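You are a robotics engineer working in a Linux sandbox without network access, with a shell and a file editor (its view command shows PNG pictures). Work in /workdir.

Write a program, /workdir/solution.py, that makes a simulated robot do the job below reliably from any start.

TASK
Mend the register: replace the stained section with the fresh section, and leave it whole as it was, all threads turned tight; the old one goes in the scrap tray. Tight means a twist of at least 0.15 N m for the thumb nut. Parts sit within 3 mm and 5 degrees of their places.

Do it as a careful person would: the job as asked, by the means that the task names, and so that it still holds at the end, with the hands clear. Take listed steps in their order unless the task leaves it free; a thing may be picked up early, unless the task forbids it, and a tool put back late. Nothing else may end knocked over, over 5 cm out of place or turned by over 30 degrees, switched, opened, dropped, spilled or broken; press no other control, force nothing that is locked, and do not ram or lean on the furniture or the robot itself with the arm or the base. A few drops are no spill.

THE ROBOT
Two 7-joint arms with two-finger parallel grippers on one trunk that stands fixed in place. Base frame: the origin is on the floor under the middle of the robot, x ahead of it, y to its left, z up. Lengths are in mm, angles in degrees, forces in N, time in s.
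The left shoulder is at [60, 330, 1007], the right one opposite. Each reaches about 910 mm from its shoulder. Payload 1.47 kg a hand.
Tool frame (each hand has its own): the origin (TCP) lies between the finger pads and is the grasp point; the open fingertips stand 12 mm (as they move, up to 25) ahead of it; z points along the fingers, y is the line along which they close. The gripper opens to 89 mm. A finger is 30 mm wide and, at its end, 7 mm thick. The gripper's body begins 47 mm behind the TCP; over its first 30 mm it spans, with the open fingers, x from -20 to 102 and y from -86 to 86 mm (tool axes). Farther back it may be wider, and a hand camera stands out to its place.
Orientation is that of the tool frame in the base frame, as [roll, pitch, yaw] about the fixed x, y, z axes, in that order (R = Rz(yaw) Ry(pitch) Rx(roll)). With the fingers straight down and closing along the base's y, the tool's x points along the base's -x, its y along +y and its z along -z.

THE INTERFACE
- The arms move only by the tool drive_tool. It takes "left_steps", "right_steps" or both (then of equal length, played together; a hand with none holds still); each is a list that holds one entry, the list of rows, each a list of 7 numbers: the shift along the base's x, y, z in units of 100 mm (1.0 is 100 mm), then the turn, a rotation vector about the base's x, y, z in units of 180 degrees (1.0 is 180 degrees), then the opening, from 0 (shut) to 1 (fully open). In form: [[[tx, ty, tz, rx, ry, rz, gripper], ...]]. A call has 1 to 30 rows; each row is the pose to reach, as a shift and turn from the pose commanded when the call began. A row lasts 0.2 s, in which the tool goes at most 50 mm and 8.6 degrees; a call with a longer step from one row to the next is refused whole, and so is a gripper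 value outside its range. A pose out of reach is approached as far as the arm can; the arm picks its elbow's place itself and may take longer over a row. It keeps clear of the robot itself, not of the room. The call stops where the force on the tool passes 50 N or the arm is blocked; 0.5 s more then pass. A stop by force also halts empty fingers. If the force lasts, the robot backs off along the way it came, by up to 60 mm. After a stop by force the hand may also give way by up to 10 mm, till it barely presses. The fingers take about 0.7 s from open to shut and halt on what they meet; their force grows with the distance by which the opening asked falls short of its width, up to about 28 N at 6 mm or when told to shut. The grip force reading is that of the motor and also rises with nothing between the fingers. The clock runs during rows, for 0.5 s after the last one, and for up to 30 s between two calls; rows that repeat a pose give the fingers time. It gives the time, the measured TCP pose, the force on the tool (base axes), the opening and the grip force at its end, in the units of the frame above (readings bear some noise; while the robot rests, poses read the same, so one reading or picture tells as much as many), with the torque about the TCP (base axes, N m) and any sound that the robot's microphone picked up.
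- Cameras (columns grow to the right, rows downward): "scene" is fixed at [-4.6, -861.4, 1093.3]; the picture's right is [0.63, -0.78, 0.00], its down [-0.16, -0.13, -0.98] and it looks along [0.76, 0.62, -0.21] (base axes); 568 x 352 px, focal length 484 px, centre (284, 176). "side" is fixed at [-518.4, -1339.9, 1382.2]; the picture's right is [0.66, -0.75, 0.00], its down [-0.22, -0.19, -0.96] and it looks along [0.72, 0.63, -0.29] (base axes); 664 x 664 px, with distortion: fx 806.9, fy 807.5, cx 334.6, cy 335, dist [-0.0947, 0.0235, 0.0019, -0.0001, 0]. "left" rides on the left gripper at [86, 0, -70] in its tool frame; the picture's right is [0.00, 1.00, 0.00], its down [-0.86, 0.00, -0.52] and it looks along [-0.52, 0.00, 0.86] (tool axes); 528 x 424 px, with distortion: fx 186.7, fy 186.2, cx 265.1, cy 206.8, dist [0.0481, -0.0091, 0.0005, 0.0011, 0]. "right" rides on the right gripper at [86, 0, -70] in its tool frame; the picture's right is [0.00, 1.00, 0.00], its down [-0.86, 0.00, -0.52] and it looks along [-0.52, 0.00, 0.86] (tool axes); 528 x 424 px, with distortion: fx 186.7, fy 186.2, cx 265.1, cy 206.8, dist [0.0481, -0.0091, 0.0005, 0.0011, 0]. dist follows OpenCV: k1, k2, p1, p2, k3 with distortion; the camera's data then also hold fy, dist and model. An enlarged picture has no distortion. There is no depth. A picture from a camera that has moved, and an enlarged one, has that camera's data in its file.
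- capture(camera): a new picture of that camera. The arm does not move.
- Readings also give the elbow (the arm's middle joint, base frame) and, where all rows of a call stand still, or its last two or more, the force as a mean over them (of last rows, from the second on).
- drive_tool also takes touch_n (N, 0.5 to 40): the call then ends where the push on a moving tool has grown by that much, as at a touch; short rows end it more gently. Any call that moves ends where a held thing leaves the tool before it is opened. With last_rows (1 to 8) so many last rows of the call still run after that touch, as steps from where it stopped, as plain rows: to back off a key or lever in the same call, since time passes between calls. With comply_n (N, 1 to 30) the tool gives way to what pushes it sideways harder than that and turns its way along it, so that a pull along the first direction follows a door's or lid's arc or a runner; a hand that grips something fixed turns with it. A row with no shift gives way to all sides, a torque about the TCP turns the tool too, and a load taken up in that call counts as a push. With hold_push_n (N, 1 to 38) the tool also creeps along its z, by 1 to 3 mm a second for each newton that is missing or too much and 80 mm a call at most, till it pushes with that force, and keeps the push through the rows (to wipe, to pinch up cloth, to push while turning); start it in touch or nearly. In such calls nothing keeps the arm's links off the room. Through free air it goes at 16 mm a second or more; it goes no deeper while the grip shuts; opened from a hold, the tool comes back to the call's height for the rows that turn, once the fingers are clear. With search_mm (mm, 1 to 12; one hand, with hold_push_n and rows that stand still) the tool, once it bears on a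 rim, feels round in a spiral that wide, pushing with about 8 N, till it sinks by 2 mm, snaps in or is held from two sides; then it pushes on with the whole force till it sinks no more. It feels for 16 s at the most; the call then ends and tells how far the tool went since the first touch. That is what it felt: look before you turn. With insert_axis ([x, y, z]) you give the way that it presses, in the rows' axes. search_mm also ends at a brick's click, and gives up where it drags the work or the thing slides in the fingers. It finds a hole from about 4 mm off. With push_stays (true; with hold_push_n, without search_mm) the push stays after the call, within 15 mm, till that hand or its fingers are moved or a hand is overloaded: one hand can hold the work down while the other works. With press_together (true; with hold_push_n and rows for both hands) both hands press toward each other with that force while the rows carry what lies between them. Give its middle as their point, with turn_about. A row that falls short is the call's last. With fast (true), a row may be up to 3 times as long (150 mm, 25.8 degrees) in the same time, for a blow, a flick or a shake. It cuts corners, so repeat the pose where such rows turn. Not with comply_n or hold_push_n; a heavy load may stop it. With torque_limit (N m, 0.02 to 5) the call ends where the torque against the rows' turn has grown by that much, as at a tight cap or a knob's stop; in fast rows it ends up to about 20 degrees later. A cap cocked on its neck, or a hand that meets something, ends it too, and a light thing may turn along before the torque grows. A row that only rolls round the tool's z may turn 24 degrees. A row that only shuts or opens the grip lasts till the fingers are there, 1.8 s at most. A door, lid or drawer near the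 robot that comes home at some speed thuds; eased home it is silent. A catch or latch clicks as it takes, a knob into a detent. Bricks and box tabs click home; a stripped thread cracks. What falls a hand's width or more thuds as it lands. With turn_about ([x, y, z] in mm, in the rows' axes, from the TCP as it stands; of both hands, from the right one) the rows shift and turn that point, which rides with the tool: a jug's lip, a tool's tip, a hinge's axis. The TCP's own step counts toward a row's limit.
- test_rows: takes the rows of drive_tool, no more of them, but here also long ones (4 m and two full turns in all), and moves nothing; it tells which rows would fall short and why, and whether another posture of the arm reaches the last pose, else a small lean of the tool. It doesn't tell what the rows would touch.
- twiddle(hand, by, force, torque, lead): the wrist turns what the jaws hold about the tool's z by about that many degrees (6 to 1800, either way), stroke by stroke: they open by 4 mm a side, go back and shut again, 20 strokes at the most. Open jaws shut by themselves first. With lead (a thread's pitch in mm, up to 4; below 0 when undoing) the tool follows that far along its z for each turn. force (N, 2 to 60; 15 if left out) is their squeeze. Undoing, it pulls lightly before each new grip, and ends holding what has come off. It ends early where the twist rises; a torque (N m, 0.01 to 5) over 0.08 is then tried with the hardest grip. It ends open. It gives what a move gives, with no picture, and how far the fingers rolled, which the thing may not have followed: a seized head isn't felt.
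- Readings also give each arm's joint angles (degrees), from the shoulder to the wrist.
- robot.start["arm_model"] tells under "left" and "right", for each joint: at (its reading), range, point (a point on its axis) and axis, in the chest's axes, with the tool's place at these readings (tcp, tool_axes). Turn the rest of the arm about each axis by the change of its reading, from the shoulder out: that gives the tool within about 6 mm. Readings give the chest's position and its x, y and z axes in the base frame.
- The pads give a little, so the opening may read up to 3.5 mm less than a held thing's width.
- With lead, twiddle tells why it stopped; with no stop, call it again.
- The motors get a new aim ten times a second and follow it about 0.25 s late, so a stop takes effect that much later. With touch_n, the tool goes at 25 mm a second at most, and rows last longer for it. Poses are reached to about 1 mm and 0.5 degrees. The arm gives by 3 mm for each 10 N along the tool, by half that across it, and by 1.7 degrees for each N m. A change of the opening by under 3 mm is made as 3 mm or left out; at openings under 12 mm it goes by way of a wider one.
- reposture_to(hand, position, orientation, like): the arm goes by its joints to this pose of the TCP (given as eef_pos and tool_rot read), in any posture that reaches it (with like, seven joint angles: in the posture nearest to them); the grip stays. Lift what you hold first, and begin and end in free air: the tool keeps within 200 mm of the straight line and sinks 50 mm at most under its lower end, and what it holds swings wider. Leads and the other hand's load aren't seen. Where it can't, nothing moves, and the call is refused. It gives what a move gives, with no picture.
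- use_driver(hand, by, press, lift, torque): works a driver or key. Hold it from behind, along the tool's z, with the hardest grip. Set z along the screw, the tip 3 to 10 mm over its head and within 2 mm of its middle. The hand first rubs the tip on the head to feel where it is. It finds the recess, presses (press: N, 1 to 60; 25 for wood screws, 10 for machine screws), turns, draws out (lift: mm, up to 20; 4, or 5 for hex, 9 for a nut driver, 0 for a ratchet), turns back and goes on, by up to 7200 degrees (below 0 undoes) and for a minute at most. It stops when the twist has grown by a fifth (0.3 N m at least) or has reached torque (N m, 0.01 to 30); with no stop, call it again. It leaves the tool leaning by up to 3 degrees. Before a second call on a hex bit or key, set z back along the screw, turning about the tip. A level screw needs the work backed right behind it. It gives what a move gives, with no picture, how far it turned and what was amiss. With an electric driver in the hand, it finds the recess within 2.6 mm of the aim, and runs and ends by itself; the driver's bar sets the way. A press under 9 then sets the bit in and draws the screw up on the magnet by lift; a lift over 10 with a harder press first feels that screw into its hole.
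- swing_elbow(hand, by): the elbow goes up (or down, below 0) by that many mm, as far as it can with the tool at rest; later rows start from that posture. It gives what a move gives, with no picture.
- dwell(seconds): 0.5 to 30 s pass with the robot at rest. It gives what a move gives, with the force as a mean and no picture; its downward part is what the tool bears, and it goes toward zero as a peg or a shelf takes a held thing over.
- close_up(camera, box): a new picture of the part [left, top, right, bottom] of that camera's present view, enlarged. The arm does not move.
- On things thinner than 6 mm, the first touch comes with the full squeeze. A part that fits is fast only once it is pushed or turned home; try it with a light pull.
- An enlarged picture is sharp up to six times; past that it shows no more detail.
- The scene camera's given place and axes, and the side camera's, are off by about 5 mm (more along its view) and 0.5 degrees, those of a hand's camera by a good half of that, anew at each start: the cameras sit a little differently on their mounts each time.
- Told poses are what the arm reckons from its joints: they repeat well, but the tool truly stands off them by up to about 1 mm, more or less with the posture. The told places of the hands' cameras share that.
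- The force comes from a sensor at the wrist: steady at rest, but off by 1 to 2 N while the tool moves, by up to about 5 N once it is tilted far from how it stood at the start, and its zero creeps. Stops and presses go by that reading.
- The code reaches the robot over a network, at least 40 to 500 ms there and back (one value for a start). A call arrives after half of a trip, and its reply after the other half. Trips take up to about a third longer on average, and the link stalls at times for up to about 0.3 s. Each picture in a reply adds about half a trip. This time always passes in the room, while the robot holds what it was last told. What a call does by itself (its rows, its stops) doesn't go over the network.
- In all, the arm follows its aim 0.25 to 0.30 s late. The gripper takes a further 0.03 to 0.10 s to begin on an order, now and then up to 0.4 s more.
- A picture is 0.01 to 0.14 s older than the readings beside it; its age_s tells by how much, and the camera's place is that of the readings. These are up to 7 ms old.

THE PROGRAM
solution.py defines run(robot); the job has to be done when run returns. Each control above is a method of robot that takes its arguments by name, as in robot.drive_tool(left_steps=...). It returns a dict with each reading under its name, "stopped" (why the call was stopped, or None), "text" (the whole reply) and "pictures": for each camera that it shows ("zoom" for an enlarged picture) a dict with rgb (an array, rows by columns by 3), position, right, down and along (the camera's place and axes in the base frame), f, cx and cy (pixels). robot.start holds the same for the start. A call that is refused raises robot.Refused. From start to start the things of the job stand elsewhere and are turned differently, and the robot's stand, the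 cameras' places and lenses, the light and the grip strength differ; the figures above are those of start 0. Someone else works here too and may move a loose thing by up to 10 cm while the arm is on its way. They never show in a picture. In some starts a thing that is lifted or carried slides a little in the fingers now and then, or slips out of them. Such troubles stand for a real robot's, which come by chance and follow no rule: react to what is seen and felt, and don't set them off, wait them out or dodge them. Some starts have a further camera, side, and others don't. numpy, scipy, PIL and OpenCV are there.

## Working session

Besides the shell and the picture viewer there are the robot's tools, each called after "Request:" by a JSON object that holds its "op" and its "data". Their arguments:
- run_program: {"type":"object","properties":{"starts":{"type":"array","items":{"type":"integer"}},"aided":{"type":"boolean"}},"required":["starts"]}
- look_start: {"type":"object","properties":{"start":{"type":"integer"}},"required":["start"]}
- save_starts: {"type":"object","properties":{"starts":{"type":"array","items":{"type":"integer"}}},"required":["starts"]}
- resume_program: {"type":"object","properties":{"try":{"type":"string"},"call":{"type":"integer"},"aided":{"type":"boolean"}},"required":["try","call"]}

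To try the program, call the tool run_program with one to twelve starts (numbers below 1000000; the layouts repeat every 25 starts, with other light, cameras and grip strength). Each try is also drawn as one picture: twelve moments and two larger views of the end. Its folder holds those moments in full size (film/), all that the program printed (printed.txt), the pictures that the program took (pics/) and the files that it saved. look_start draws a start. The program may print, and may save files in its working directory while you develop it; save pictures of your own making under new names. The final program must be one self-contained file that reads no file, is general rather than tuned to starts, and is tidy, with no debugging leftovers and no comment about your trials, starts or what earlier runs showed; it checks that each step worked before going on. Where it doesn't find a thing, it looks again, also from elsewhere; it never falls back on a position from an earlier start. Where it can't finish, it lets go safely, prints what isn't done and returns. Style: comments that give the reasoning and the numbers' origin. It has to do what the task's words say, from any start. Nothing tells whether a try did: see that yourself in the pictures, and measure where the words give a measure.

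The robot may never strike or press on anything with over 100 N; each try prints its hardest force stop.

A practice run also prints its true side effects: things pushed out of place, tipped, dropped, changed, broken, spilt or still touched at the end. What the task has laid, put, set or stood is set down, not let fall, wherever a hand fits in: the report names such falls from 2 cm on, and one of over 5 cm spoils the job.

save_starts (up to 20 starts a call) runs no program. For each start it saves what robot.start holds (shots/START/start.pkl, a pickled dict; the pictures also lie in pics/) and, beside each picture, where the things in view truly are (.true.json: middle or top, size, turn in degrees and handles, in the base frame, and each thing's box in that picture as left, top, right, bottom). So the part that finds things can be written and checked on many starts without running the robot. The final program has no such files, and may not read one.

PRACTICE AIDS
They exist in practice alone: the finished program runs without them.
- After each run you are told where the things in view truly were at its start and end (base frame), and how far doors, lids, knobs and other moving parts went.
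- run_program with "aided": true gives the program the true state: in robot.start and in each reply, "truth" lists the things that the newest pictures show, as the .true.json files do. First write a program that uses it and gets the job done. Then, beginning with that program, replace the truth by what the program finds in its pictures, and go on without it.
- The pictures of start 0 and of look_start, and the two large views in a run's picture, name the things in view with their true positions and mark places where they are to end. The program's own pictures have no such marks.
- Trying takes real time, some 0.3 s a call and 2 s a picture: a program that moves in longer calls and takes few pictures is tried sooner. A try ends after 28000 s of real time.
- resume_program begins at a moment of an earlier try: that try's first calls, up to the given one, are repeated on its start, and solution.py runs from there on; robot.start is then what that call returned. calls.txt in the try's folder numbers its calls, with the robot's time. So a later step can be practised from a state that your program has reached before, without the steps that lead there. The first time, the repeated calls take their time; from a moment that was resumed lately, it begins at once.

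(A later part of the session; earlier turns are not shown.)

```bash
cd /workdir && cat src/c_vision.py src/d_arm.py
```

```text
# --------------------------------------------------------------------------- seeing

# How far each freedom (x, y, z and the turns about them) of a fitted pose may give.
FLAT = np.array([30, 30, 0.01, 0.01, 0.01, 20])     # lying level at a known height
LEVEL = np.array([30, 30, 10, 0.01, 0.01, 20])      # lying level
FALLEN = np.array([30, 30, 10, 10, 10, 20])         # lying anyhow
HELD = np.array([10, 0.5, 1, 0.3, 3, 0.3])          # between two flat pads
SNUG = np.array([1, 1, 0.01, 0.01, 0.01, 0.7])      # known but for the play on the posts
MOUNT = np.array([3, 3, 3, 0.3, 0.3, 0.3])          # the stated error of a hand camera's seat
FOUND = 0.62                # share of its edges that a thing must show; clutter reaches about half
SURE = 0.76                 # share that a long thing cannot show by its long sides alone


def tip_length(gap):
    """How far the fingertips stand ahead of the TCP: the fingers swing forward as they shut."""
    return float(np.interp(gap, [0, 24, 32, 55, 65, 89], [25.0, 25.7, 25.3, 22.5, 20.6, 12.5]))


class View:
    """A hand camera's picture, with the parts that the hand hides masked."""

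    def __init__(self, picture, mount, hand, gap):
        axes = np.column_stack([picture["right"], picture["down"], picture["along"]])
        self.told = Pose(picture["position"], R=Rot.from_matrix(axes))
        self.camera = self.told.nudged(mount)
        self.focal = np.array([picture["f"], picture.get("fy", picture["f"])])
        self.centre = np.array([picture["cx"], picture["cy"]]) - 0.5
        self.dist = picture.get("dist", np.zeros(5))
        self.image = cv2.GaussianBlur(np.asarray(picture["rgb"], np.float32), (0, 0), 0.7)
        self.free = np.ones(self.image.shape[:2], np.float32)
        tip = tip_length(gap)
        for side in (-1, 1):    # each finger's pad and its linkage, then the palm
            self.hide(hand(box_corners((-17, 17), side * (gap / 2 + np.array([-1, 11])), (tip - 45, tip + 2))))
            self.hide(hand(box_corners((-20, 20), side * (gap / 2 + np.array([-1, 40])), (-55, tip - 40))))
        self.hide(hand(box_corners((-20, 22), (-86, 86), (-65, -45))))

    def hide(self, corners):
        pixels = np.clip(self.project(corners), -3000, 3000)
        cv2.fillConvexPoly(self.free, cv2.convexHull(pixels.astype(np.int32)), 0.0)

    def project(self, points, camera=None):
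        q = (camera or self.camera).inv()(points)
        x, y = np.moveaxis(q[..., :2] / np.maximum(q[..., 2:], 1.0), -1, 0)
        k1, k2, p1, p2, k3 = self.dist
        r2 = np.minimum(x * x + y * y, 4.0)     # the lens model folds back outside the picture
        k = 1 + r2 * (k1 + r2 * (k2 + r2 * k3))
        bent = np.stack([x * k + 2 * p1 * x * y + p2 * (r2 + 2 * x * x),
                         y * k + p1 * (r2 + 2 * y * y) + 2 * p2 * x * y], -1)
        return self.centre + self.focal * bent

    def sample(self, pixels):
        """Colours at these pixels, and whether each is in free view."""
        grid = np.clip(pixels, -3000, 3000).reshape(len(pixels), -1, 2).astype(np.float32)
        colour = cv2.remap(self.image, grid, None, cv2.INTER_LINEAR, borderMode=cv2.BORDER_REPLICATE)
        free = cv2.remap(self.free, grid, None, cv2.INTER_LINEAR) > 0.99
        return colour.reshape(*pixels.shape[:-1], 3), free.reshape(pixels.shape[:-1])


class Edges:
    """Edge strength across each piece of a shape, as one view shows it within reach of a pose."""

    def __init__(self, view, shape, pose, reach):
        eye = pose.inv()(view.camera.p)
        mids, halves, cues, weights = map(np.array, zip(*(piece for part in shape for piece in part.pieces(eye))))
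        a, b = view.project(pose(mids - halves)), view.project(pose(mids + halves))
        along = (b - a) / np.maximum(np.linalg.norm(b - a, axis=1, keepdims=True), 1e-6)
        normal = np.c_[along[:, 1], -along[:, 0]]
        scale = view.focal[0] / np.maximum(view.camera.inv()(pose(mids))[:, 2], 30.0)   # pixels per mm
        per_mm = 2 * np.median(scale)           # the profiles are sampled at half pixels
        middle = int(min((reach + 2) * per_mm, 150)) + 8
        self.offsets = np.arange(-middle, middle + 1) * 0.5
        line = a[:, None] + (b - a)[:, None] * np.linspace(0, 1, 7)[:, None]
        colour, free = view.sample(line[:, :, None] + normal[:, None, None] * self.offsets[:, None])
        colour, free = colour.mean(1), free.all(1)
        # Changes are taken relative to the brightness nearby, so that shade does not weaken them.
        bright = ndimage.uniform_filter1d(ndimage.maximum_filter1d(colour, 17, axis=1), 5, axis=1) + 12

        def step(blur):
            change = ndimage.gaussian_filter1d(colour, blur, axis=1, order=1) * 5 * blur / bright
            return np.where(cues.any(1)[:, None], np.einsum("nkc,nc->nk", change, cues), np.linalg.norm(change, axis=2))

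        # A border shows both sharply and through a blur of 1 mm, which a printed line does not.
        strength = np.maximum(np.minimum(step(1.2), step(max(per_mm, 2.5))), 0) * free
        keep = free[:, middle - 3:middle + 4].all(1)
        self.view, self.total, self.weights, self.strength = view, weights.sum(), weights[keep], strength[keep]
        self.mids, self.normal, self.scale = mids[keep], normal[keep], scale[keep]
        self.base = view.project(pose(self.mids))

    def shift(self, pose, camera=None):
        """How far each piece moves across itself, in pixels, for another pose or camera."""
        return np.sum((self.view.project(pose(self.mids), camera) - self.base) * self.normal, 1)

    def slopes(self, pose, mount=None):
        """The shift of each piece for a unit change in each freedom of the pose, and of the mount."""
        small = np.eye(6) * 0.01
        shifts = [self.shift(pose.nudged(d)) for d in small]
        if mount is not None:
            shifts += [self.shift(pose, self.view.told.nudged(mount + d)) for d in small]
        return np.array(shifts) / 0.01

    def support(self, shifts):
        """Total edge strength under many trial shifts (trials by pieces)."""
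        soft = ndimage.gaussian_filter1d(self.strength / (self.strength + 0.2), 1 + np.median(self.scale), axis=1)
        index = np.clip(np.round(2 * (shifts - self.offsets[0])).astype(int), 0, len(self.offsets) - 1)
        return soft[np.arange(len(soft)), index] @ self.weights

    def peaks(self, spread):
        """Offset and strength of the best edge within about spread mm of each piece."""
        s = self.strength
        top = (s[:, 1:-1] >= s[:, :-2]) & (s[:, 1:-1] > s[:, 2:])
        near = np.exp(-0.5 * (self.offsets[1:-1] / (spread * self.scale[:, None] + 0.7)) ** 2)
        k, rows = np.argmax(top * near * s[:, 1:-1], 1) + 1, np.arange(len(s))
        before, peak, after = s[rows, k - 1], s[rows, k], s[rows, k + 1]
        fine = np.clip(0.5 * (after - before) / np.maximum(2 * peak - before - after, 1e-6), -0.5, 0.5)
        return self.offsets[k] + 0.5 * fine, peak * top[rows, k - 1]


def edges_in(views, shape, pose, reach):
    return [e for e in (Edges(view, shape, pose, reach) for view in views) if len(e.mids)]


def rough_fit(views, shape, pose, reach, give):
    """The best pose on a grid over the three freedoms that give the most."""
    freest = np.argsort(-give, kind="stable")[:3]
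    ranges = np.r_[[reach] * 3, [min(6.0, reach)] * 3]
    trials = np.zeros((15 ** 3, 6))
    trials[:, freest] = np.array(list(product(np.linspace(-1, 1, 15), repeat=3))) * ranges[freest]
    support = -1e-3 * np.linalg.norm(trials, axis=1)
    for e in edges_in(views, shape, pose, 2 * reach):
        support += e.support(trials @ e.slopes(pose))
    return pose.nudged(trials[np.argmax(support)])


def fit(views, shape, pose, reach=0.0, give=FLAT, mount=None):
    """Fit a shape's edges to the views, from up to reach mm off, by robust least squares.

    Gives the pose and the share of the shape's edges found there. With mount, the camera's
    seat on the hand is fitted too, in place."""
    if reach:
        pose = rough_fit(views, shape, pose, reach, give)
    offset = np.zeros(6)
    stiffness = 1 / (give if mount is None else np.r_[give, MOUNT])
    for spread in (2.0, 1.5, 1.0, 0.6, 0.4):
        if mount is not None:
            for view in views:
                view.camera = view.told.nudged(mount)
        edges = edges_in(views, shape, pose, 2.5 * spread)
        if not edges:
            return pose, 0.0
        rows, misses = [np.diag(stiffness)], [-stiffness * (offset if mount is None else np.r_[offset, mount])]
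        found = 0.0
        for e in edges:
            miss, strength = e.peaks(spread)
            # An edge is good to about half a pixel; faint and outlying ones count for less.
            w = 2 * np.sqrt(e.weights * strength / (strength + 0.1)) / (1 + (miss / (spread * e.scale + 0.5)) ** 2)
            rows.append(e.slopes(pose, mount).T * w[:, None])
            misses.append(miss * w)
            found += e.weights @ ((strength > 0.08) & (np.abs(miss) < 0.6 * e.scale + 0.7))
        d = np.linalg.lstsq(np.vstack(rows), np.concatenate(misses), rcond=None)[0]
        pose, offset = pose.nudged(d[:6]), offset + d[:6]
        if mount is not None:
            mount += d[6:]
    # A glimpse of less than about half of the shape must not pass for the whole.
    return pose, found / max(sum(e.weights.sum() for e in edges), 0.55 * edges[0].total)


def ring_scores(gx, gy, free, radius):
    """How well a nut's rim and bore fit round each cell. Brass is now darker, now brighter than
    its ground, so gradients are squared as complex numbers, which makes both signs agree."""
    field = np.sum((gx + 1j * gy) ** 2, 2)
    field *= free / (np.abs(field) + 0.03 ** 2)
    z = np.arange(-15, 16) + 1j * np.arange(-15, 16)[:, None]
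    ring = (np.abs(np.abs(z) - radius) < 1.0) + 1.5 * (np.abs(np.abs(z) - 3.3) < 1.0)
    kernel = ring * np.exp(2j * np.angle(z)) / ring.sum()
    yield 0.0, sum(cv2.filter2D(part(field).astype(np.float32), -1, part(kernel)) for part in (np.real, np.imag))


def rectangle_scores(gx, gy, free, size):
    """How well a rectangle fits round each cell, turn by turn: the inward flux of the unit
    gradient through its sides, which is a box sum of that gradient's divergence."""
    norm = free / (np.hypot(gx, gy) + 0.04)
    sink = -(np.gradient(gx * norm, axis=1) + np.gradient(gy * norm, axis=0)).astype(np.float32)
    box = tuple(int(s / 2) * 2 + 1 for s in size)
    for yaw in np.arange(0, 180, 270 / size[0]):    # a step moves the ends by about two cells
        turn = cv2.getRotationMatrix2D((len(sink) // 2,) * 2, yaw, 1.0)
        flux = cv2.boxFilter(cv2.warpAffine(sink, turn, sink.shape), -1, box, normalize=False) / (2 * sum(box))
        yield yaw, cv2.warpAffine(flux, turn, sink.shape, flags=cv2.INTER_LINEAR | cv2.WARP_INVERSE_MAP)


def candidates(view, outline, centre, radius):
    """Scores and poses of the likeliest places within radius of centre for a thing lying at its height."""
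    size = np.ptp(outline.corners, axis=0)
    is_round = np.isclose(*size)
    cell = np.clip(size[1] / 23, 1.0, 4.0)
    n = int((radius + size[0] / 2 + 10) / cell)
    x, y = np.meshgrid(*[np.arange(-n, n + 1) * cell] * 2)
    colour, free = view.sample(view.project(np.stack([x, y, 0 * x + outline.z], -1) + centre))
    gy, gx = np.gradient(cv2.GaussianBlur(np.log(colour + 12), (0, 0), 1.0 if is_round else 1.6), axis=(0, 1))
    best, best_yaw = np.zeros(x.shape), np.zeros(x.shape)
    for yaw, score in (ring_scores(gx, gy, free, size[0] / 2) if is_round
                       else rectangle_scores(gx @ outline.cue, gy @ outline.cue, free, size / cell)):
        best_yaw[score > best] = yaw
        best = np.maximum(best, score)
    best[np.hypot(x, y) > radius] = 0
    for _ in range(3):
        k = np.unravel_index(np.argmax(best), best.shape)
        if best[k] > 0.2:
            for flip in (0,) if is_round else (0, 180):
                middle = Pose(centre + np.array([x[k], y[k], 0]), best_yaw[k] + flip)
                yield best[k], middle * Pose(at(-outline.corners.mean(0), 0))
        best[np.hypot(x - x[k], y - y[k]) < size[1] / 2] = 0


def spot(views, shape, centres, radius, give=FLAT, allowed=lambda pose: True):
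    """Search the views for a shape round any of the centres; gives the best pose and its share of edges."""
    guesses = [guess for view, centre in product(views, centres) for guess in candidates(view, shape[0], centre, radius)]
    guesses = [pose for _, pose in sorted(guesses, key=lambda guess: -guess[0]) if allowed(pose)]
    fits = [fit(views, shape, pose, 8, give) for pose in guesses[:14]]
    if not fits:
        return None, 0.0
    return fit(views, shape, max(fits, key=lambda result: result[1])[0], 0, give)


# --------------------------------------------------------------------------- moving

FINGERS_DOWN = Rot.from_euler("xyz", [180, 0, 180], degrees=True)
FULL_GAP = 89.0
STRETCH_LIMIT = 636.0       # from shoulder to wrist; the straight arm measures 649
GIVE = 0.3                  # mm that the hand yields to each newton along the fingers
TOUCH = 3.0                 # just over the error of the force reading in motion
CLEAR = 110.0               # of the TCP over the board: the fingertips pass 20 mm over the posts


def hand_pose(stance):
    """A stance is x, y, z, the yaw of the upright hand and then its lean about x and y.

    The yaw counts on past a full turn, as the wrist does; changing it alone rolls the wrist."""
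    lean = Rot.from_rotvec(at(stance[4:], 0), degrees=True)
    return Pose(stance[:3], R=lean * Rot.from_euler("z", stance[3], degrees=True) * FINGERS_DOWN)


def upright(p, yaw):
    return hand_pose(np.r_[p, yaw, 0, 0])


def tips_at(point, yaw, lean, gap):
    """The hand with its fingertips over a point and their lowest corner at that height.

    It leans about the closing line with the camera uppermost, so both tips stay level."""
    corner = 15 * np.sin(np.radians(abs(lean)))     # half a finger's width
    return upright(point + corner * UP, yaw).nudged([0, 0, 0, 0, lean, 0]) * Pose(-tip_length(gap) * UP)


class Arm:
    """One arm with its hand and camera."""

    def __init__(self, robot, name):
        self.robot, self.name = robot, name
        self.side = 1 if name == "left" else -1
        self.shoulder = np.array(robot.start["chest position"]) + [60.0, 330.0 * self.side, 0.0]
        self.read(robot.start)
        self.aim, self.aim_gap = self.measured, self.gap    # the stance and opening last commanded
        self.mount = np.zeros(6)            # how the camera truly sits, against what is told
        self.lens = View(robot.start["pictures"][name], self.mount, self.hand, self.gap)
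        self.camera_seat = self.hand.inv() * self.lens.told
        self.floor = -np.inf                # the board's height as this arm feels it
        self.held = self.grip = None        # what it carries, and that thing's pose in the hand

    def read(self, reply):
        keys = "eef_pos", "tool_rot", "joint angles", "ft_force", "ft_torque", "finger_gap"
        position, angles, joints, force, torque, self.gap = (reply[f"{self.name}_{key}"] for key in keys)
        self.hand = Pose(position, R=Rot.from_euler("xyz", angles, degrees=True))
        self.force, self.twist = np.array(force, float), torque[2]
        # The last joint tells which way the wrist is wound: it reads about 45 at mid_yaw.
        self.measured = self.stance(self.hand, roll=self.side * (joints[6] - 45))

    # ---- reach

    def span(self, places):
        return np.linalg.norm((places - self.shoulder)[..., :2], axis=-1)

    def azimuth(self, p):
        return np.degrees(np.arctan2(*(p - self.shoulder)[1::-1]))

    def mid_yaw(self, p):
        """The yaw at which the wrist can roll half a turn either way."""
        return self.azimuth(p) + 202 * self.side

    def roll(self, pose=None):
        """How far from there the wrist would be rolled at a pose, or is now."""
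        stance = self.stance(pose, roll=0) if pose else self.aim
        return stance[3] - self.mid_yaw(stance[:3])

    def easy_yaw(self, p):
        """The yaw at a place that leaves the wrist as it is, but off the ends of its range."""
        return self.mid_yaw(p) + np.clip(self.roll(), -135, 135)

    def stretch(self, pose):
        """From shoulder to wrist, which by the arm's model is 247 mm behind the TCP and 76 mm off its axis."""
        x, y, z = pose.inv()(self.shoulder)
        return np.hypot(z + 247, np.hypot(x, y) - 76)

    def drawn_in(self, pose):
        """The nearest pose within reach, for places from which the hand only looks."""
        while self.stretch(pose) > STRETCH_LIMIT:
            pose = pose.shifted(-3 * heading(self.azimuth(pose.p)))
        return pose

    # ---- rows

    def stance(self, pose, roll=None):
        """The stance of a pose, with the yaw nearest the present one or else nearest this roll of the wrist."""
        axis = np.cross(-UP, pose.R.apply(UP))
        sine = max(np.linalg.norm(axis), 1e-9)
        lean = axis / sine * np.degrees(np.arcsin(min(sine, 1.0)))
        yaw = Pose(pose.p, R=Rot.from_rotvec(-lean, degrees=True) * pose.R * FINGERS_DOWN.inv()).yaw
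        near = self.aim[3] if roll is None else self.mid_yaw(pose.p) + roll
        return np.r_[pose.p, near + wrap(yaw - near), lean[:2]]

    def play(self, stances, gaps=None, **options):
        """Drive through the stances; tells whether the touch or torque limit in options ended that."""
        gaps = np.broadcast_to(self.aim_gap if gaps is None else gaps, len(stances))
        for first in range(0, len(stances), 30):
            origin, rows = hand_pose(self.aim), []
            for stance, gap in zip(stances[first:first + 30], gaps[first:]):
                turn = (hand_pose(stance).R * origin.R.inv()).as_rotvec(degrees=True)
                rows.append(np.r_[(stance[:3] - origin.p) / 100, turn / 180, min(gap / FULL_GAP, 1)].tolist())
            reply = self.robot.drive_tool(**{self.name + "_steps": [rows]}, **options)
            self.read(reply)
            self.aim, self.aim_gap = stance, gap
            if reply["stopped"] or not self.hand.close_to(hand_pose(stance), 10, 10):
                self.aim = self.measured
            elif "hold_push_n" in options:
                self.aim = self.measured - [0, 0, GIVE * self.force[2], 0, 0, 0]
            elif np.linalg.norm(self.force) < 1.5:
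                # The arm moves in steps of about 1 mm, so only part of a miss is a lasting error.
                self.aim = stance + 0.3 * (self.measured - stance)
            if self.held and self.gap < self.held.size[1] - 5:
                raise Mishap(f"the {self.lose().name} slipped out of the fingers")
            if reply["stopped"] and not options:
                raise Mishap(f"the {self.name} arm was stopped: {reply['stopped']}")
            if reply["stopped"]:
                return True
        return False

    def lose(self):
        thing, self.held = self.held, None
        thing.pose, thing.lost = (self.hand * self.grip).level(self.floor), True
        return thing

    def route(self, goal, step):
        """Stances from the present aim to the goal, within a row's limits of 8.6 degrees, or 24 for a bare roll.

        What the way leaves over of the roll is done at its nearer, more upright end."""
        start, change = self.aim, goal - self.aim
        lean = np.linalg.norm(change[4:])
        count = int(np.ceil(max(np.linalg.norm(change[:3]) / step, lean / 7, 1)))
        on_the_way = 0.9 * np.sqrt((7.5 * count) ** 2 - lean ** 2)
        rest = np.eye(6)[3] * (change[3] - np.clip(change[3], -on_the_way, on_the_way))
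        legs = [(change - rest, count), (rest, int(np.ceil(abs(rest[3]) / 23)))]
        if self.span(goal[:3]) + 10 * np.hypot(*goal[4:]) > self.span(start[:3]) + 10 * np.hypot(*start[4:]):
            legs.reverse()
        return start + np.cumsum([leg / rows for leg, rows in legs for _ in range(rows)], axis=0)

    # ---- moves

    def move(self, pose, step=30.0, **options):
        return self.play(self.route(self.stance(pose), step), **options)

    def shift(self, by, step=30.0, **options):
        return self.move(hand_pose(self.aim).shifted(by), step, **options)

    def fingers(self, gap):
        self.play([self.aim], gap)

    def rise(self):
        if self.aim[2] < self.floor + CLEAR - 10:
            self.shift((self.floor + CLEAR - self.aim[2]) * UP, step=20)

    def travel(self, pose, gap=FULL_GAP):
        """Take the empty hand over everything to a pose, or to above it."""
        self.rise()
        goal = self.stance(self.drawn_in(pose.shifted(max(self.floor + CLEAR - pose.p[2], 0) * UP)), roll=0)
        self.play([*self.route(goal, 45), goal], gap)

    def retire(self):
        """Wait beside the trunk, out of the other arm's way."""
        place = np.array([400.0, 380.0 * self.side, 980.0])
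        if np.linalg.norm(self.hand.p - place) > 20:
            self.travel(upright(place, self.easy_yaw(place)))

    def settle(self, pose):
        """Go to a nearby pose in free air, as closely as the arm can."""
        for _ in range(3):
            self.move(pose, step=20)
            if self.hand.close_to(pose, 1.2, 0.8):
                return
        if not self.hand.close_to(pose, 3, 3):
            raise Mishap(f"the {self.name} hand does not get to its place")

    def lower(self, z):
        """Sink to the height z, or until something is touched."""
        return self.shift((z - self.aim[2]) * UP, step=4, touch_n=TOUCH)

    def weigh(self):
        """The downward force on the hand, as a mean at rest."""
        self.play([self.aim] * 5)
        return -self.force[2]

    def feel_height(self, point, doubt):
        """The height of a surface that is expected within doubt of the point, or None."""
        gap = 12        # the tips come down on either side of a post, but on a nut
        pose = tips_at(point, self.easy_yaw(point), 0, gap)
        self.travel(pose, gap)
        self.settle(pose.shifted(doubt * UP))
        height = self.hand.p[2] - tip_length(gap) if self.lower(pose.p[2] - doubt) else None
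        self.rise()
        return height

    # ---- pictures

    def view(self, points=None, mask_load=True):
        """A new picture, enlarged (up to the sixfold that stays sharp) to just show the points."""
        if points is None:
            picture = self.robot.capture(camera=self.name)["pictures"][self.name]
        else:
            whole = np.array(self.lens.free.shape[::-1])
            pixels = np.clip(self.lens.project(points, (self.hand * self.camera_seat).nudged(self.mount)), 0, whole)
            size = whole * max(*(np.ptp(pixels, axis=0) / whole), 1 / 6)
            corner = np.clip((pixels.min(0) + pixels.max(0) - size) / 2, 0, whole - size)
            box = [int(v) for v in (*corner, *(corner + size))]
            picture = self.robot.close_up(camera=self.name, box=box)["pictures"]["zoom"]
        view = View(picture, self.mount, self.hand, self.gap)
        if self.held and mask_load:
            view.hide(self.held.corners(self.hand * self.grip, margin=2))
        return view

    def details(self, points):
        """One close view of the 20 mm round each point."""
        return [self.view(p + box_corners(*[(-20, 20)] * 2, (-10, 10)), mask_load=False) for p in points]
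```

```bash
cd /workdir && cat src/e_bench.py
```

```text
# --------------------------------------------------------------------------- the bench

TRIES = 6
EASY_SPAN = 675.0           # from the shoulder: an upright hand works here with 35 mm to spare
STRAY = 130.0               # how far to look for a thing that someone may have moved by 100 mm


def room(thing, places, yaw, others):
    """Free space round the thing if it lay there. Tall neighbours count as nearer: the fingers widen upward."""
    return np.min([thing.apart(places, yaw, other, pose) - other.size[2] / 4 for other, pose in others], 0)


class Bench:
    """The things on the work board, and how they are found, picked up and set down."""

    def __init__(self, robot):
        self.robot = robot
        self.arms = [Arm(robot, "right"), Arm(robot, "left")]
        self.board = Thing("work board", (620, 330, 0), [Outline(rectangle(620, 330), 0, PALE, piece=40)])
        self.tray = Thing("scrap tray", (220, 100, 25), [Outline(rectangle(220, 100), 25, RED, RED)])
        self.register = Thing("register", (170, 56, POST_TOP), [])
        self.cover = Thing("cover", (170, 56, 8), face("cover", 8, DARK) + holes(8))
        self.stained = Thing("stained section", (168, 55, 9), face("stained section", 9, ANY) + holes(9))
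        self.fresh = Thing("fresh section", (168, 55, 9), face("fresh section", 9, ANY) + holes(9, (0, 0, -1)))
        # A nut has twelve flats, 23.2 mm across. Held 3 mm up, the fingertips stay off the cover.
        nut_shape = [Outline(circle(11.6), 11, ANY, BRASS), Outline(circle(3.3, n=8), 11, ANY)]
        self.nuts = [Thing("thumb nut", (24, 24, 11), nut_shape, 3, Pose(at(foot, NUT_SEAT))) for foot in POSTS]
        self.things = [self.register, self.tray, self.fresh, self.cover, self.stained, *self.nuts]
        self.posts = []
        self.reseat(self.stained, Pose(SECTION_SEAT * UP))
        self.reseat(self.cover, Pose(COVER_SEAT * UP))
        self.reserved = {}      # places kept free for things that are yet to be laid there
        self.blocked = []       # poses on the way to which the fingers have met something

    def reseat(self, part, seat):
        """Note a part's seat in the register, or None, and what follows for how the register looks and is held."""
        part.seat = seat
        name, top = next(((plate.name, plate.seat.p[2] + plate.size[2])
                          for plate in (self.cover, self.stained, self.fresh) if plate.seat),
                         ("yellow section", SECTION_SEAT))
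        self.posts = [Post(foot, top) for foot in POSTS]
        self.register.shape = face(name, top, DARK) + [post for post, nut in zip(self.posts, self.nuts) if not nut.seat]
        # Unless both nuts hold it together, it has to be taken by its back board.
        self.register.grip_height = 30 if all(nut.seat for nut in self.nuts) else 2

    def use(self, arm):
        """One hand works over the board at a time."""
        for other in self.arms:
            if other is not arm:
                other.retire()
        return arm

    def nearest_arm(self, p):
        return min(self.arms, key=lambda arm: arm.span(p))

    # ---- room

    def lying(self, *but):
        """The things that lie by themselves, each with its pose."""
        return [(thing, thing.pose) for thing in self.things if thing.pose and not thing.seat and thing not in but]

    def inside(self, places):
        """How far places lie within the board's ends, and within its sides."""
        return (self.board.size / 2 - np.abs(self.board.pose.inv()(places)))[..., :2]

    def merit(self, thing, places, yaw, arms, but=None):
        """How good these places are for the thing: roomy, well on the board and in easy reach, all in mm."""
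        taken = self.lying(thing, but) + [item for item in self.reserved.items() if item[0] is not thing]
        space, inside = room(thing, places, yaw, taken), self.inside(places)
        extents = [thing.extent(self.board.pose.yaw + turn - yaw) for turn in (0, 90)]
        overhang = np.maximum(np.add(extents, 5) - inside, 0).sum(-1)
        tipping = np.maximum(25 - inside.min(-1), 0)
        too_far = np.array([np.maximum(arm.span(places) - EASY_SPAN, 0) for arm in arms])
        return (np.minimum(space, 20) + 0.5 * np.minimum(space, 40) - 0.3 * overhang - 5 * tipping
                - np.sum(0.3 * too_far + 3 * np.clip(too_far - 25, 0, 30), 0))

    def free_place(self, thing, near, yaws, arms, but=None):
        """The best pose on a grid over the board, and its merit; among equals, the nearest and the first yaw."""
        places = self.board.pose(box_corners(*(np.arange(-half, half, 5) for half in self.board.size[:2] / 2), [0]))
        merits = np.array([self.merit(thing, places, yaw, arms, but) - 0.3 * k for k, yaw in enumerate(yaws)])
        merits -= 0.06 * np.linalg.norm((places - near)[:, :2], axis=1)
        k, best = np.unravel_index(np.argmax(merits), merits.shape)
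        return Pose(places[best], yaws[k]), merits[k, best]

    # ---- finding

    def survey(self):
        """Find the board and what lies on it, roughly, from about 300 mm over a bench of common height."""
        eyes = {}
        for x, y in (540, -45), (480, 60), (580, -150):
            for arm in sorted(self.arms, key=lambda arm: -arm.side * y):
                place = np.array([x, y + 155 * arm.side, 1030.0])
                # With the wrist near the end of its range, the camera looks ahead past the fingers.
                arm.travel(hand_pose(np.r_[place, arm.azimuth(place) + 28 * arm.side, 0, -14]))
            views = [arm.view() for arm in self.arms]
            for thing in self.board, self.register, self.tray, self.fresh:
                if thing in eyes:
                    continue
                # The two cameras do not agree yet, so each is asked alone.
                pose, share, view = max(((*self.spot_from_afar(view, thing), view) for view in views),
                                        key=lambda found: found[1])
                if share < FOUND:
                    break
                thing.pose, eyes[thing] = pose, view.camera.p
            else:
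                return self.feel_board(eyes)
        raise Mishap(f"the {thing.name} is not to be seen")

    def spot_from_afar(self, view, thing):
        if thing is self.board:     # somewhere within the arms' reach, at a table's height
            return spot([view], thing.shape, box_corners([720], [-60], range(710, 791, 20)), 250, LEVEL)
        return spot([view], thing.shape, [self.board.pose.p], 400, LEVEL, lambda pose: self.inside(pose.p).min() > -40)

    def feel_board(self, eyes):
        """Each hand touches a bare place; if they disagree, one has come down on something else.
        The things are then brought to that height along the lines from the eyes that saw them."""
        heights = []
        for arm in self.arms:
            place = self.free_place(self.nuts[0], self.board.pose.p + [-100, 70 * arm.side, 0], [0], [arm])[0].p
            arm.floor = place[2]
            heights.append(self.use(arm).feel_height(place, 25))
        if None in heights or np.ptp(heights) > 3:
            raise Mishap("the height of the work board is uncertain")
        for arm, height in zip(self.arms, heights):
            arm.floor = height
        for thing, eye in eyes.items():
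            sight = thing.pose(thing.shape[0].z * UP) - eye
            thing.pose = thing.pose.shifted(sight / sight[2] * (np.mean(heights) - thing.pose.p[2]))

    def as_felt(self, arm, pose):
        """The arms reckon heights up to 1 mm apart; what lies on the board lies where this one felt it."""
        return pose.level(arm.floor) if abs(pose.p[2] - arm.floor) < 2.5 and pose.tilt < 2.5 else pose

    def spot_near(self, views, thing, centres, radius, give=FLAT):
        """Search on and by the board, but not where the thing's twin or some other thing is known to be."""
        taken = [pose for _, pose in self.lying(thing, self.register, self.tray)]
        taken += [self.register.pose * nut.seat for nut in self.nuts if nut.seat and thing in self.nuts]
        return spot(views, thing.shape, centres, radius, give, lambda pose: self.inside(pose.p).min() > -120
                    and all(np.linalg.norm((pose.p - other.p)[:2]) > 20 for other in taken))

    def look(self, arm, thing):
        """Find the thing from where the hand is, where it lay or as far off as someone may have moved it."""
        view, last = arm.view(thing.corners(margin=22)), self.as_felt(arm, thing.pose)
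        pose, share = fit([view], thing.shape, last, 10)
        reversed_pose, reversed_share = fit([view], thing.shape, pose.turned(180))
        if reversed_share > share + 0.08:
            pose, share = reversed_pose, reversed_share
        if share < SURE:
            other, other_share = self.spot_near([arm.view()], thing, [last.p], STRAY)
            if other_share > share and not other.close_to(pose, 3, 360 if thing in self.nuts else 3):
                pose = other
            share = max(share, other_share)
        if share >= FOUND:
            thing.pose = pose
        return share >= FOUND

    def glance(self, arm, but):
        """Note if someone has moved one of the other things in view."""
        view = arm.view()
        for thing, last in self.lying(but):
            if not thing.lost and fit([view], thing.shape, last, 8)[1] < FOUND:
                pose, share = self.spot_near([view], thing, [last.p], STRAY)
                if share >= SURE:
                    thing.pose = pose

    def look_around(self, arm, centre, height, count, points=None):
        """Views of a place from several sides, by rolling the wrist from the nearer end of its range."""
        views = []
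        for roll in np.linspace(-135, 135, count) * (1 if arm.roll() < 0 else -1):
            yaw = arm.mid_yaw(centre) + roll
            arm.travel(upright(at(centre, arm.floor + height) + 25 * heading(yaw), yaw))
            views.append(arm.view(points))
        return views

    def search(self, thing):
        """Look for a thing first where it was last, then over either half of the board and over its middle."""
        places = [thing.pose.p, *self.board.pose([[-160, 0, 0], [160, 0, 0], [0, 0, 0]])]
        for _ in range(len(places) + 1):
            place = places.pop(0)
            arm = self.use(self.nearest_arm(place))
            views = self.look_around(arm, place, 190, 3)
            pose, share = self.spot_near(views, thing, [at(place, arm.floor)], 200)
            # It may also have fallen onto another thing, or onto the table 9 mm under the board.
            levels = [at(place, arm.floor + height) for height in range(-9, int(POST_TOP), 12)]
            raised, raised_share = self.spot_near(views, thing, levels, 200, LEVEL if thing in self.nuts else FALLEN)
            if raised_share > share + 0.06:
                pose, share = raised, raised_share
            if share < FOUND:
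                places.append(place)
            elif np.linalg.norm((pose.p - place)[:2]) > 70:     # too far off to be measured well
                places.insert(0, pose.p)
            else:
                thing.pose, thing.lost = self.as_felt(arm, pose), False
                return
        raise Mishap(f"the {thing.name} is not to be seen")

    def approach(self, thing, plan):
        """Hover over a thing until it is seen where it was expected. plan() gives an arm, the hand's pose
        in the thing's axes and whatever else it decides; the last plan is returned, with that pose in base axes."""
        subject = self.register if thing.seat else thing

        def planned():
            if thing.seat:
                thing.pose = self.register.pose * thing.seat
            arm, hold, *rest = plan()
            return arm, thing.pose * hold, rest

        for _ in range(5):
            if subject.lost:
                self.search(subject)
            arm, pose, rest = planned()
            self.use(arm).travel(pose.nudged([0, 0, -60, 0, 0, 0]).shifted(30 * UP))
            self.glance(arm, subject)
            if not self.look(arm, subject):
                self.search(subject)
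                self.use(arm).travel(pose.shifted(90 * UP))
            now_arm, now_pose, rest = planned()
            if now_arm is arm and now_pose.close_to(pose, 12, 10):
                return arm, now_pose, *rest
        raise Mishap(f"the {thing.name} does not stay in its place")

    def calibrate(self, arm):
        """Learn how the camera sits on the hand: seen from four sides, the register must be in one place."""
        register = self.register
        self.approach(register, lambda: self.overhead(arm, register))
        views = self.look_around(arm, register.pose.p, 140, 4, register.corners(margin=18))
        alone = [fit([view], register.shape, register.pose, 14)[0] for view in views]
        pose = Pose(np.mean([one.p for one in alone], 0), alone[0].yaw)
        mount = arm.mount.copy()
        mount[:3] += np.mean([view.camera.R.inv().apply(pose.p - one.p) for view, one in zip(views, alone)], 0)
        for _ in range(2):
            pose, share = fit(views, register.shape, pose, mount=mount)
        if share < SURE or not all(one.close_to(pose, 14, 4) for one in alone):
            raise Mishap(f"the {arm.name} camera's views of the register disagree")
        arm.mount, register.pose = mount, pose

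    # ---- handling

    def overhead(self, arm, thing):
        """A plan for only looking at a thing: the hand upright and lengthwise over it."""
        holds = [upright(50 * UP, turn) for turn in (0, 180)]
        return arm, min(holds, key=lambda hold: abs(arm.roll(thing.pose * hold) - np.clip(arm.roll(), -60, 60)))

    def choose_hold(self, thing, goals=()):
        """The plainest grip across the thing that an arm can take now and keep at one of the goals.

        Far things are reached by leaning the hand, and far or hemmed-in ones by taking them nearer an end."""
        options = []
        turns, alongs = (range(0, 360, 30), [0]) if thing in self.nuts else ((0, 180), range(-40, 41, 20))
        fingers = Thing("open fingers", (34, thing.size[1] + 28, 0), [])
        among_others = thing.pose.p[2] < self.board.pose.p[2] + self.tray.size[2]
        for turn, along, lean in product(turns, alongs, range(-10, 31, 5)):
            hold = tips_at(np.array([along, 0, thing.grip_height]), turn, lean, thing.size[1])
            pose = thing.pose * hold
            cost = 12 * abs(lean) + 0.3 * lean ** 2 + 5 * abs(along)
            cost += 150 * sum(pose.close_to(other, 10, 20) for other in self.blocked)
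            if among_others:
                cost -= 10 * min(room(fingers, thing.pose([along, 0, 0]), pose.yaw, self.lying(thing)), 0)
            for arm, goal in product(self.arms, goals or [thing.pose]):
                stretch = max(arm.stretch(pose), arm.stretch(goal * hold))
                if stretch <= STRETCH_LIMIT:
                    rolls = np.array([arm.roll(pose), arm.roll(goal * hold)])
                    strain = max(stretch - 590, 0) + 2 * np.maximum(np.abs(rolls) - 150, 0).sum()
                    way = np.linalg.norm(pose.p - arm.hand.p) + abs(rolls[0] - arm.roll())
                    options.append((cost + strain + 0.05 * way, arm, hold, goal))
        return min(options, key=lambda option: option[0])[1:] if options else None

    def reach_for(self, thing, goals=()):
        """Bring the open fingers down on either side of a thing; gives the arm and the goal that suits its grip."""
        def plan():
            choice = self.choose_hold(thing, goals) or self.choose_hold(thing)
            if not choice:
                raise Mishap(f"the {thing.name} is out of reach")
            return choice

        arm, pose, goal = self.approach(thing, plan)
        if goals and goal not in goals:
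            raise Mishap(f"no hand reaches both the {thing.name} and its place")
        arm.aim_gap = thing.size[1] + (12 if arm.mount.any() else 28)   # wider while the camera is uncertain
        arm.settle(pose.shifted((thing.size[2] - thing.grip_height + 12) * UP))
        if arm.lower(pose.p[2]) and arm.hand.p[2] > pose.p[2] + 3:
            self.blocked.append(pose)
            raise Mishap(f"the fingers met something on their way to the {thing.name}")
        return arm, goal

    def check_shut(self, arm, thing):
        """The pads give, so the opening reads up to 3.5 mm less than the thing is wide."""
        if not -4 < arm.gap - thing.size[1] < 3:
            raise Mishap(f"the {thing.name} is not between the fingers")

    def pick(self, thing, goals=()):
        arm, goal = self.reach_for(thing, goals)
        arm.fingers(0)
        self.check_shut(arm, thing)
        self.lift(arm, thing)
        return arm, goal

    def lift(self, arm, thing):
        """Raise a gripped thing straight up until it is free of whatever it lay in."""
        grip = arm.hand.inv() * thing.pose
        # The pads have centred it between them and turned it square to them.
        askew = wrap(grip.yaw, 30 if thing in self.nuts else 180)
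        arm.grip = Pose(grip.p * [1, 0, 1], R=Rot.from_euler("z", -askew, degrees=True) * grip.R)
        arm.held = thing
        self.reseat(thing, None)
        rise = arm.floor + self.headroom(thing, thing.pose) - thing.corners()[:, 2].min()
        # The heaviest thing, the register, weighs under 3 N; much more means that it has caught.
        if arm.shift(max(rise, 8) * UP, step=5, touch_n=10):
            raise Mishap(f"the {thing.name} does not come free")
        self.check_grip(arm)

    def check_grip(self, arm):
        """See how the thing lies in the fingers, in which it may have slid. This takes a calibrated camera."""
        if not arm.mount.any():
            return
        thing, expected = arm.held, arm.hand * arm.grip
        view = arm.view(thing.corners(expected, margin=20), mask_load=False)
        give = FLAT if thing in self.nuts else HELD
        best_share = FOUND
        for slide, droop in product((0, -12, 12, -24, 24), (0,) if thing in self.nuts else (0, -12, 12)):
            pose, _ = fit([view], thing.shape, expected.nudged([slide, 0, 0, 0, droop, 0]), 6, give)
            pose, share = fit([view], thing.shape, pose, 0, give)
            if share >= best_share:
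                arm.grip, best_share = arm.hand.inv() * pose, share
            if share >= SURE:
                return

    def headroom(self, thing, pose):
        """How high over the board the thing has to be to pass this pose."""
        near = [other for other, place in self.lying(thing) if thing.apart(pose.p, pose.yaw, other, place) < 25]
        return 12 + max((other.size[2] for other in near), default=0)

    def carry(self, arm, goal):
        """Take the held thing to above its goal, no higher than need be, since it may slip."""
        thing, end = arm.held, arm.stance(arm.drawn_in(goal * arm.grip.inv()), roll=0)
        end[2] = arm.aim[2]
        stances = [arm.aim, *arm.route(end, 30)]
        poses = [hand_pose(stance) * arm.grip for stance in stances]
        hang = end[2] - min(thing.corners(pose)[:, 2].min() for pose in poses)
        needs = [arm.floor + hang + self.headroom(thing, pose) for pose in poses]
        for height, leg in groupby(zip(np.maximum(needs[:-1], needs[1:]), stances[1:]), key=lambda row: row[0]):
            if abs(height - arm.aim[2]) > 3:
                arm.shift((height - arm.aim[2]) * UP, step=20)
            arm.play([np.r_[stance[:2], arm.aim[2], stance[3:]] for _, stance in leg])

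    def let_go(self, arm):
        thing, arm.held = arm.held, None
        thing.pose = arm.hand * arm.grip
        self.reserved.pop(thing, None)
        arm.fingers(thing.size[1] + 9)      # the tray has room for little more
        arm.rise()

    def set_down(self, arm, goal):
        """Lower the held thing until it is felt to bear, only then open, and see that it lies there."""
        thing, goal = arm.held, self.as_felt(arm, goal)
        self.carry(arm, goal)
        self.check_grip(arm)
        pose = goal * arm.grip.inv()
        arm.settle(Pose(at(pose.p, arm.aim[2]), R=pose.R))
        if not arm.lower(pose.p[2] - 12) or arm.hand.p[2] > pose.p[2] + 12:
            raise Mishap(f"the {thing.name} does not come to rest where it should")
        self.let_go(arm)
        thing.lost = abs(thing.pose.p[2] - goal.p[2]) > 4
        thing.pose = thing.pose.level(goal.p[2])
        if thing.lost or not self.look(arm, thing):
            thing.lost = True
            self.search(thing)

    def park(self, arm, arms=()):
        """Lay the held thing on a free place within reach of this arm and those."""
        now = arm.hand * arm.grip
        widest = 0 if arm.held in self.nuts else 90 if np.hypot(*arm.aim[4:]) < 12 else 30
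        turns = [turn for turn in sorted(range(-widest, widest + 1, 15), key=abs)
                 if turn == 0 or abs(arm.roll() + turn) < 155]
        self.set_down(arm, self.free_place(arm.held, now.p, now.yaw + np.array(turns), {arm, *arms})[0])

    def shift_to(self, thing, goals):
        """Move a thing to one of these places on the board, unless something has been put there meanwhile."""
        arm, goal = self.pick(thing, goals)
        if min(thing.apart(goal.p, goal.yaw, *other) for other in self.lying(thing)) < 5:
            raise Mishap(f"the place for the {thing.name} is taken")
        self.set_down(arm, goal)

    def choose_hook(self, thing):
        """Both fingertips just behind the thing's far side, as upright and as near its middle as reach allows."""
        arm = self.nearest_arm(thing.pose.p)
        far = -np.sign(thing.pose.inv()(arm.shoulder)[1])
        length, width, height = thing.size
        options = []
        for lean, along in product(range(15, 56, 5), np.linspace(-0.33, 0.33, 9) * length):
            # The leaning fingers have to pass the thing's upper edge on their way down.
            behind = width / 2 + 3 + (height - 3) * np.tan(np.radians(lean)) + 15 * np.cos(np.radians(lean))
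            hook = tips_at(np.array([along, far * behind, 3.0]), -90 * far, lean, 0.28 * length)
            options.append((30 * max(arm.stretch(thing.pose * hook) - STRETCH_LIMIT, 0) + lean + abs(along), hook))
        return arm, min(options, key=lambda option: option[0])[1]

    def rake(self, thing):
        """Draw a thing that lies too far off to be gripped a little nearer with the fingertips."""
        arm, pose = self.approach(thing, lambda: self.choose_hook(thing))
        arm.aim_gap = 0.28 * thing.size[0]
        arm.settle(pose.shifted((thing.size[2] + 10) * UP))
        if arm.lower(pose.p[2]):
            arm.shift(1.5 * UP)
        # The fingers' friction lets the pull stray by 30 degrees, toward free room and the board's middle.
        pulls = np.array([55 * heading(arm.aim[3] + stray) for stray in (0, -10, 10, -20, 20, -30, 30)])
        pull = pulls[np.argmax(self.merit(thing, thing.pose.p + pulls, thing.pose.yaw, [arm]))]
        start = arm.hand.p
        arm.shift(pull, step=5, touch_n=8)
        thing.pose = thing.pose.shifted(at(arm.hand.p - start, 0))
        arm.shift(-0.08 * pull + 6 * UP)
        arm.rise()

    def fetch(self, thing, goals, lean=0):
        """Bring a loose thing to where a hand that leans no more than this can take it to one of the goals."""
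        for _ in range(8):
            if thing.lost:
                self.search(thing)
            choice = self.choose_hold(thing, goals)
            if choice and choice[1].tilt > 179 - lean:
                return
            if self.choose_hold(thing):
                arm, _ = self.pick(thing)
                reaches = arm.span(goals[0].p) < EASY_SPAN + 30
                self.park(arm, [] if reaches else [self.nearest_arm(goals[0].p)])
            else:
                self.rake(thing)
        raise Mishap(f"the {thing.name} cannot be brought within reach")

    # ---- setbacks

    def clear_hands(self):
        """Lay down what a failed step has left in a hand, and draw the fingers out of the work."""
        for arm in self.arms:
            if arm.held:
                self.park(arm)
            elif arm.aim_gap == 0:
                arm.fingers(arm.gap + 9)
            arm.rise()

    def persist(self, step, *arguments):
        for _ in range(TRIES):
            try:
                self.clear_hands()
                return step(*arguments)
            except (Mishap, self.robot.Refused) as mishap:
                reason = str(mishap)
                print(f"Setback: {reason}.")
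        raise Stuck(reason)

    def withdraw(self):
        """Leave with empty hands. A thing that cannot be laid on a free place is lowered where it is."""
        with suppress(Mishap, self.robot.Refused):
            self.clear_hands()
        for arm in self.arms:
            with suppress(Mishap, self.robot.Refused):
                if arm.held:
                    arm.lower(arm.floor)
                    self.let_go(arm)
                arm.retire()
```

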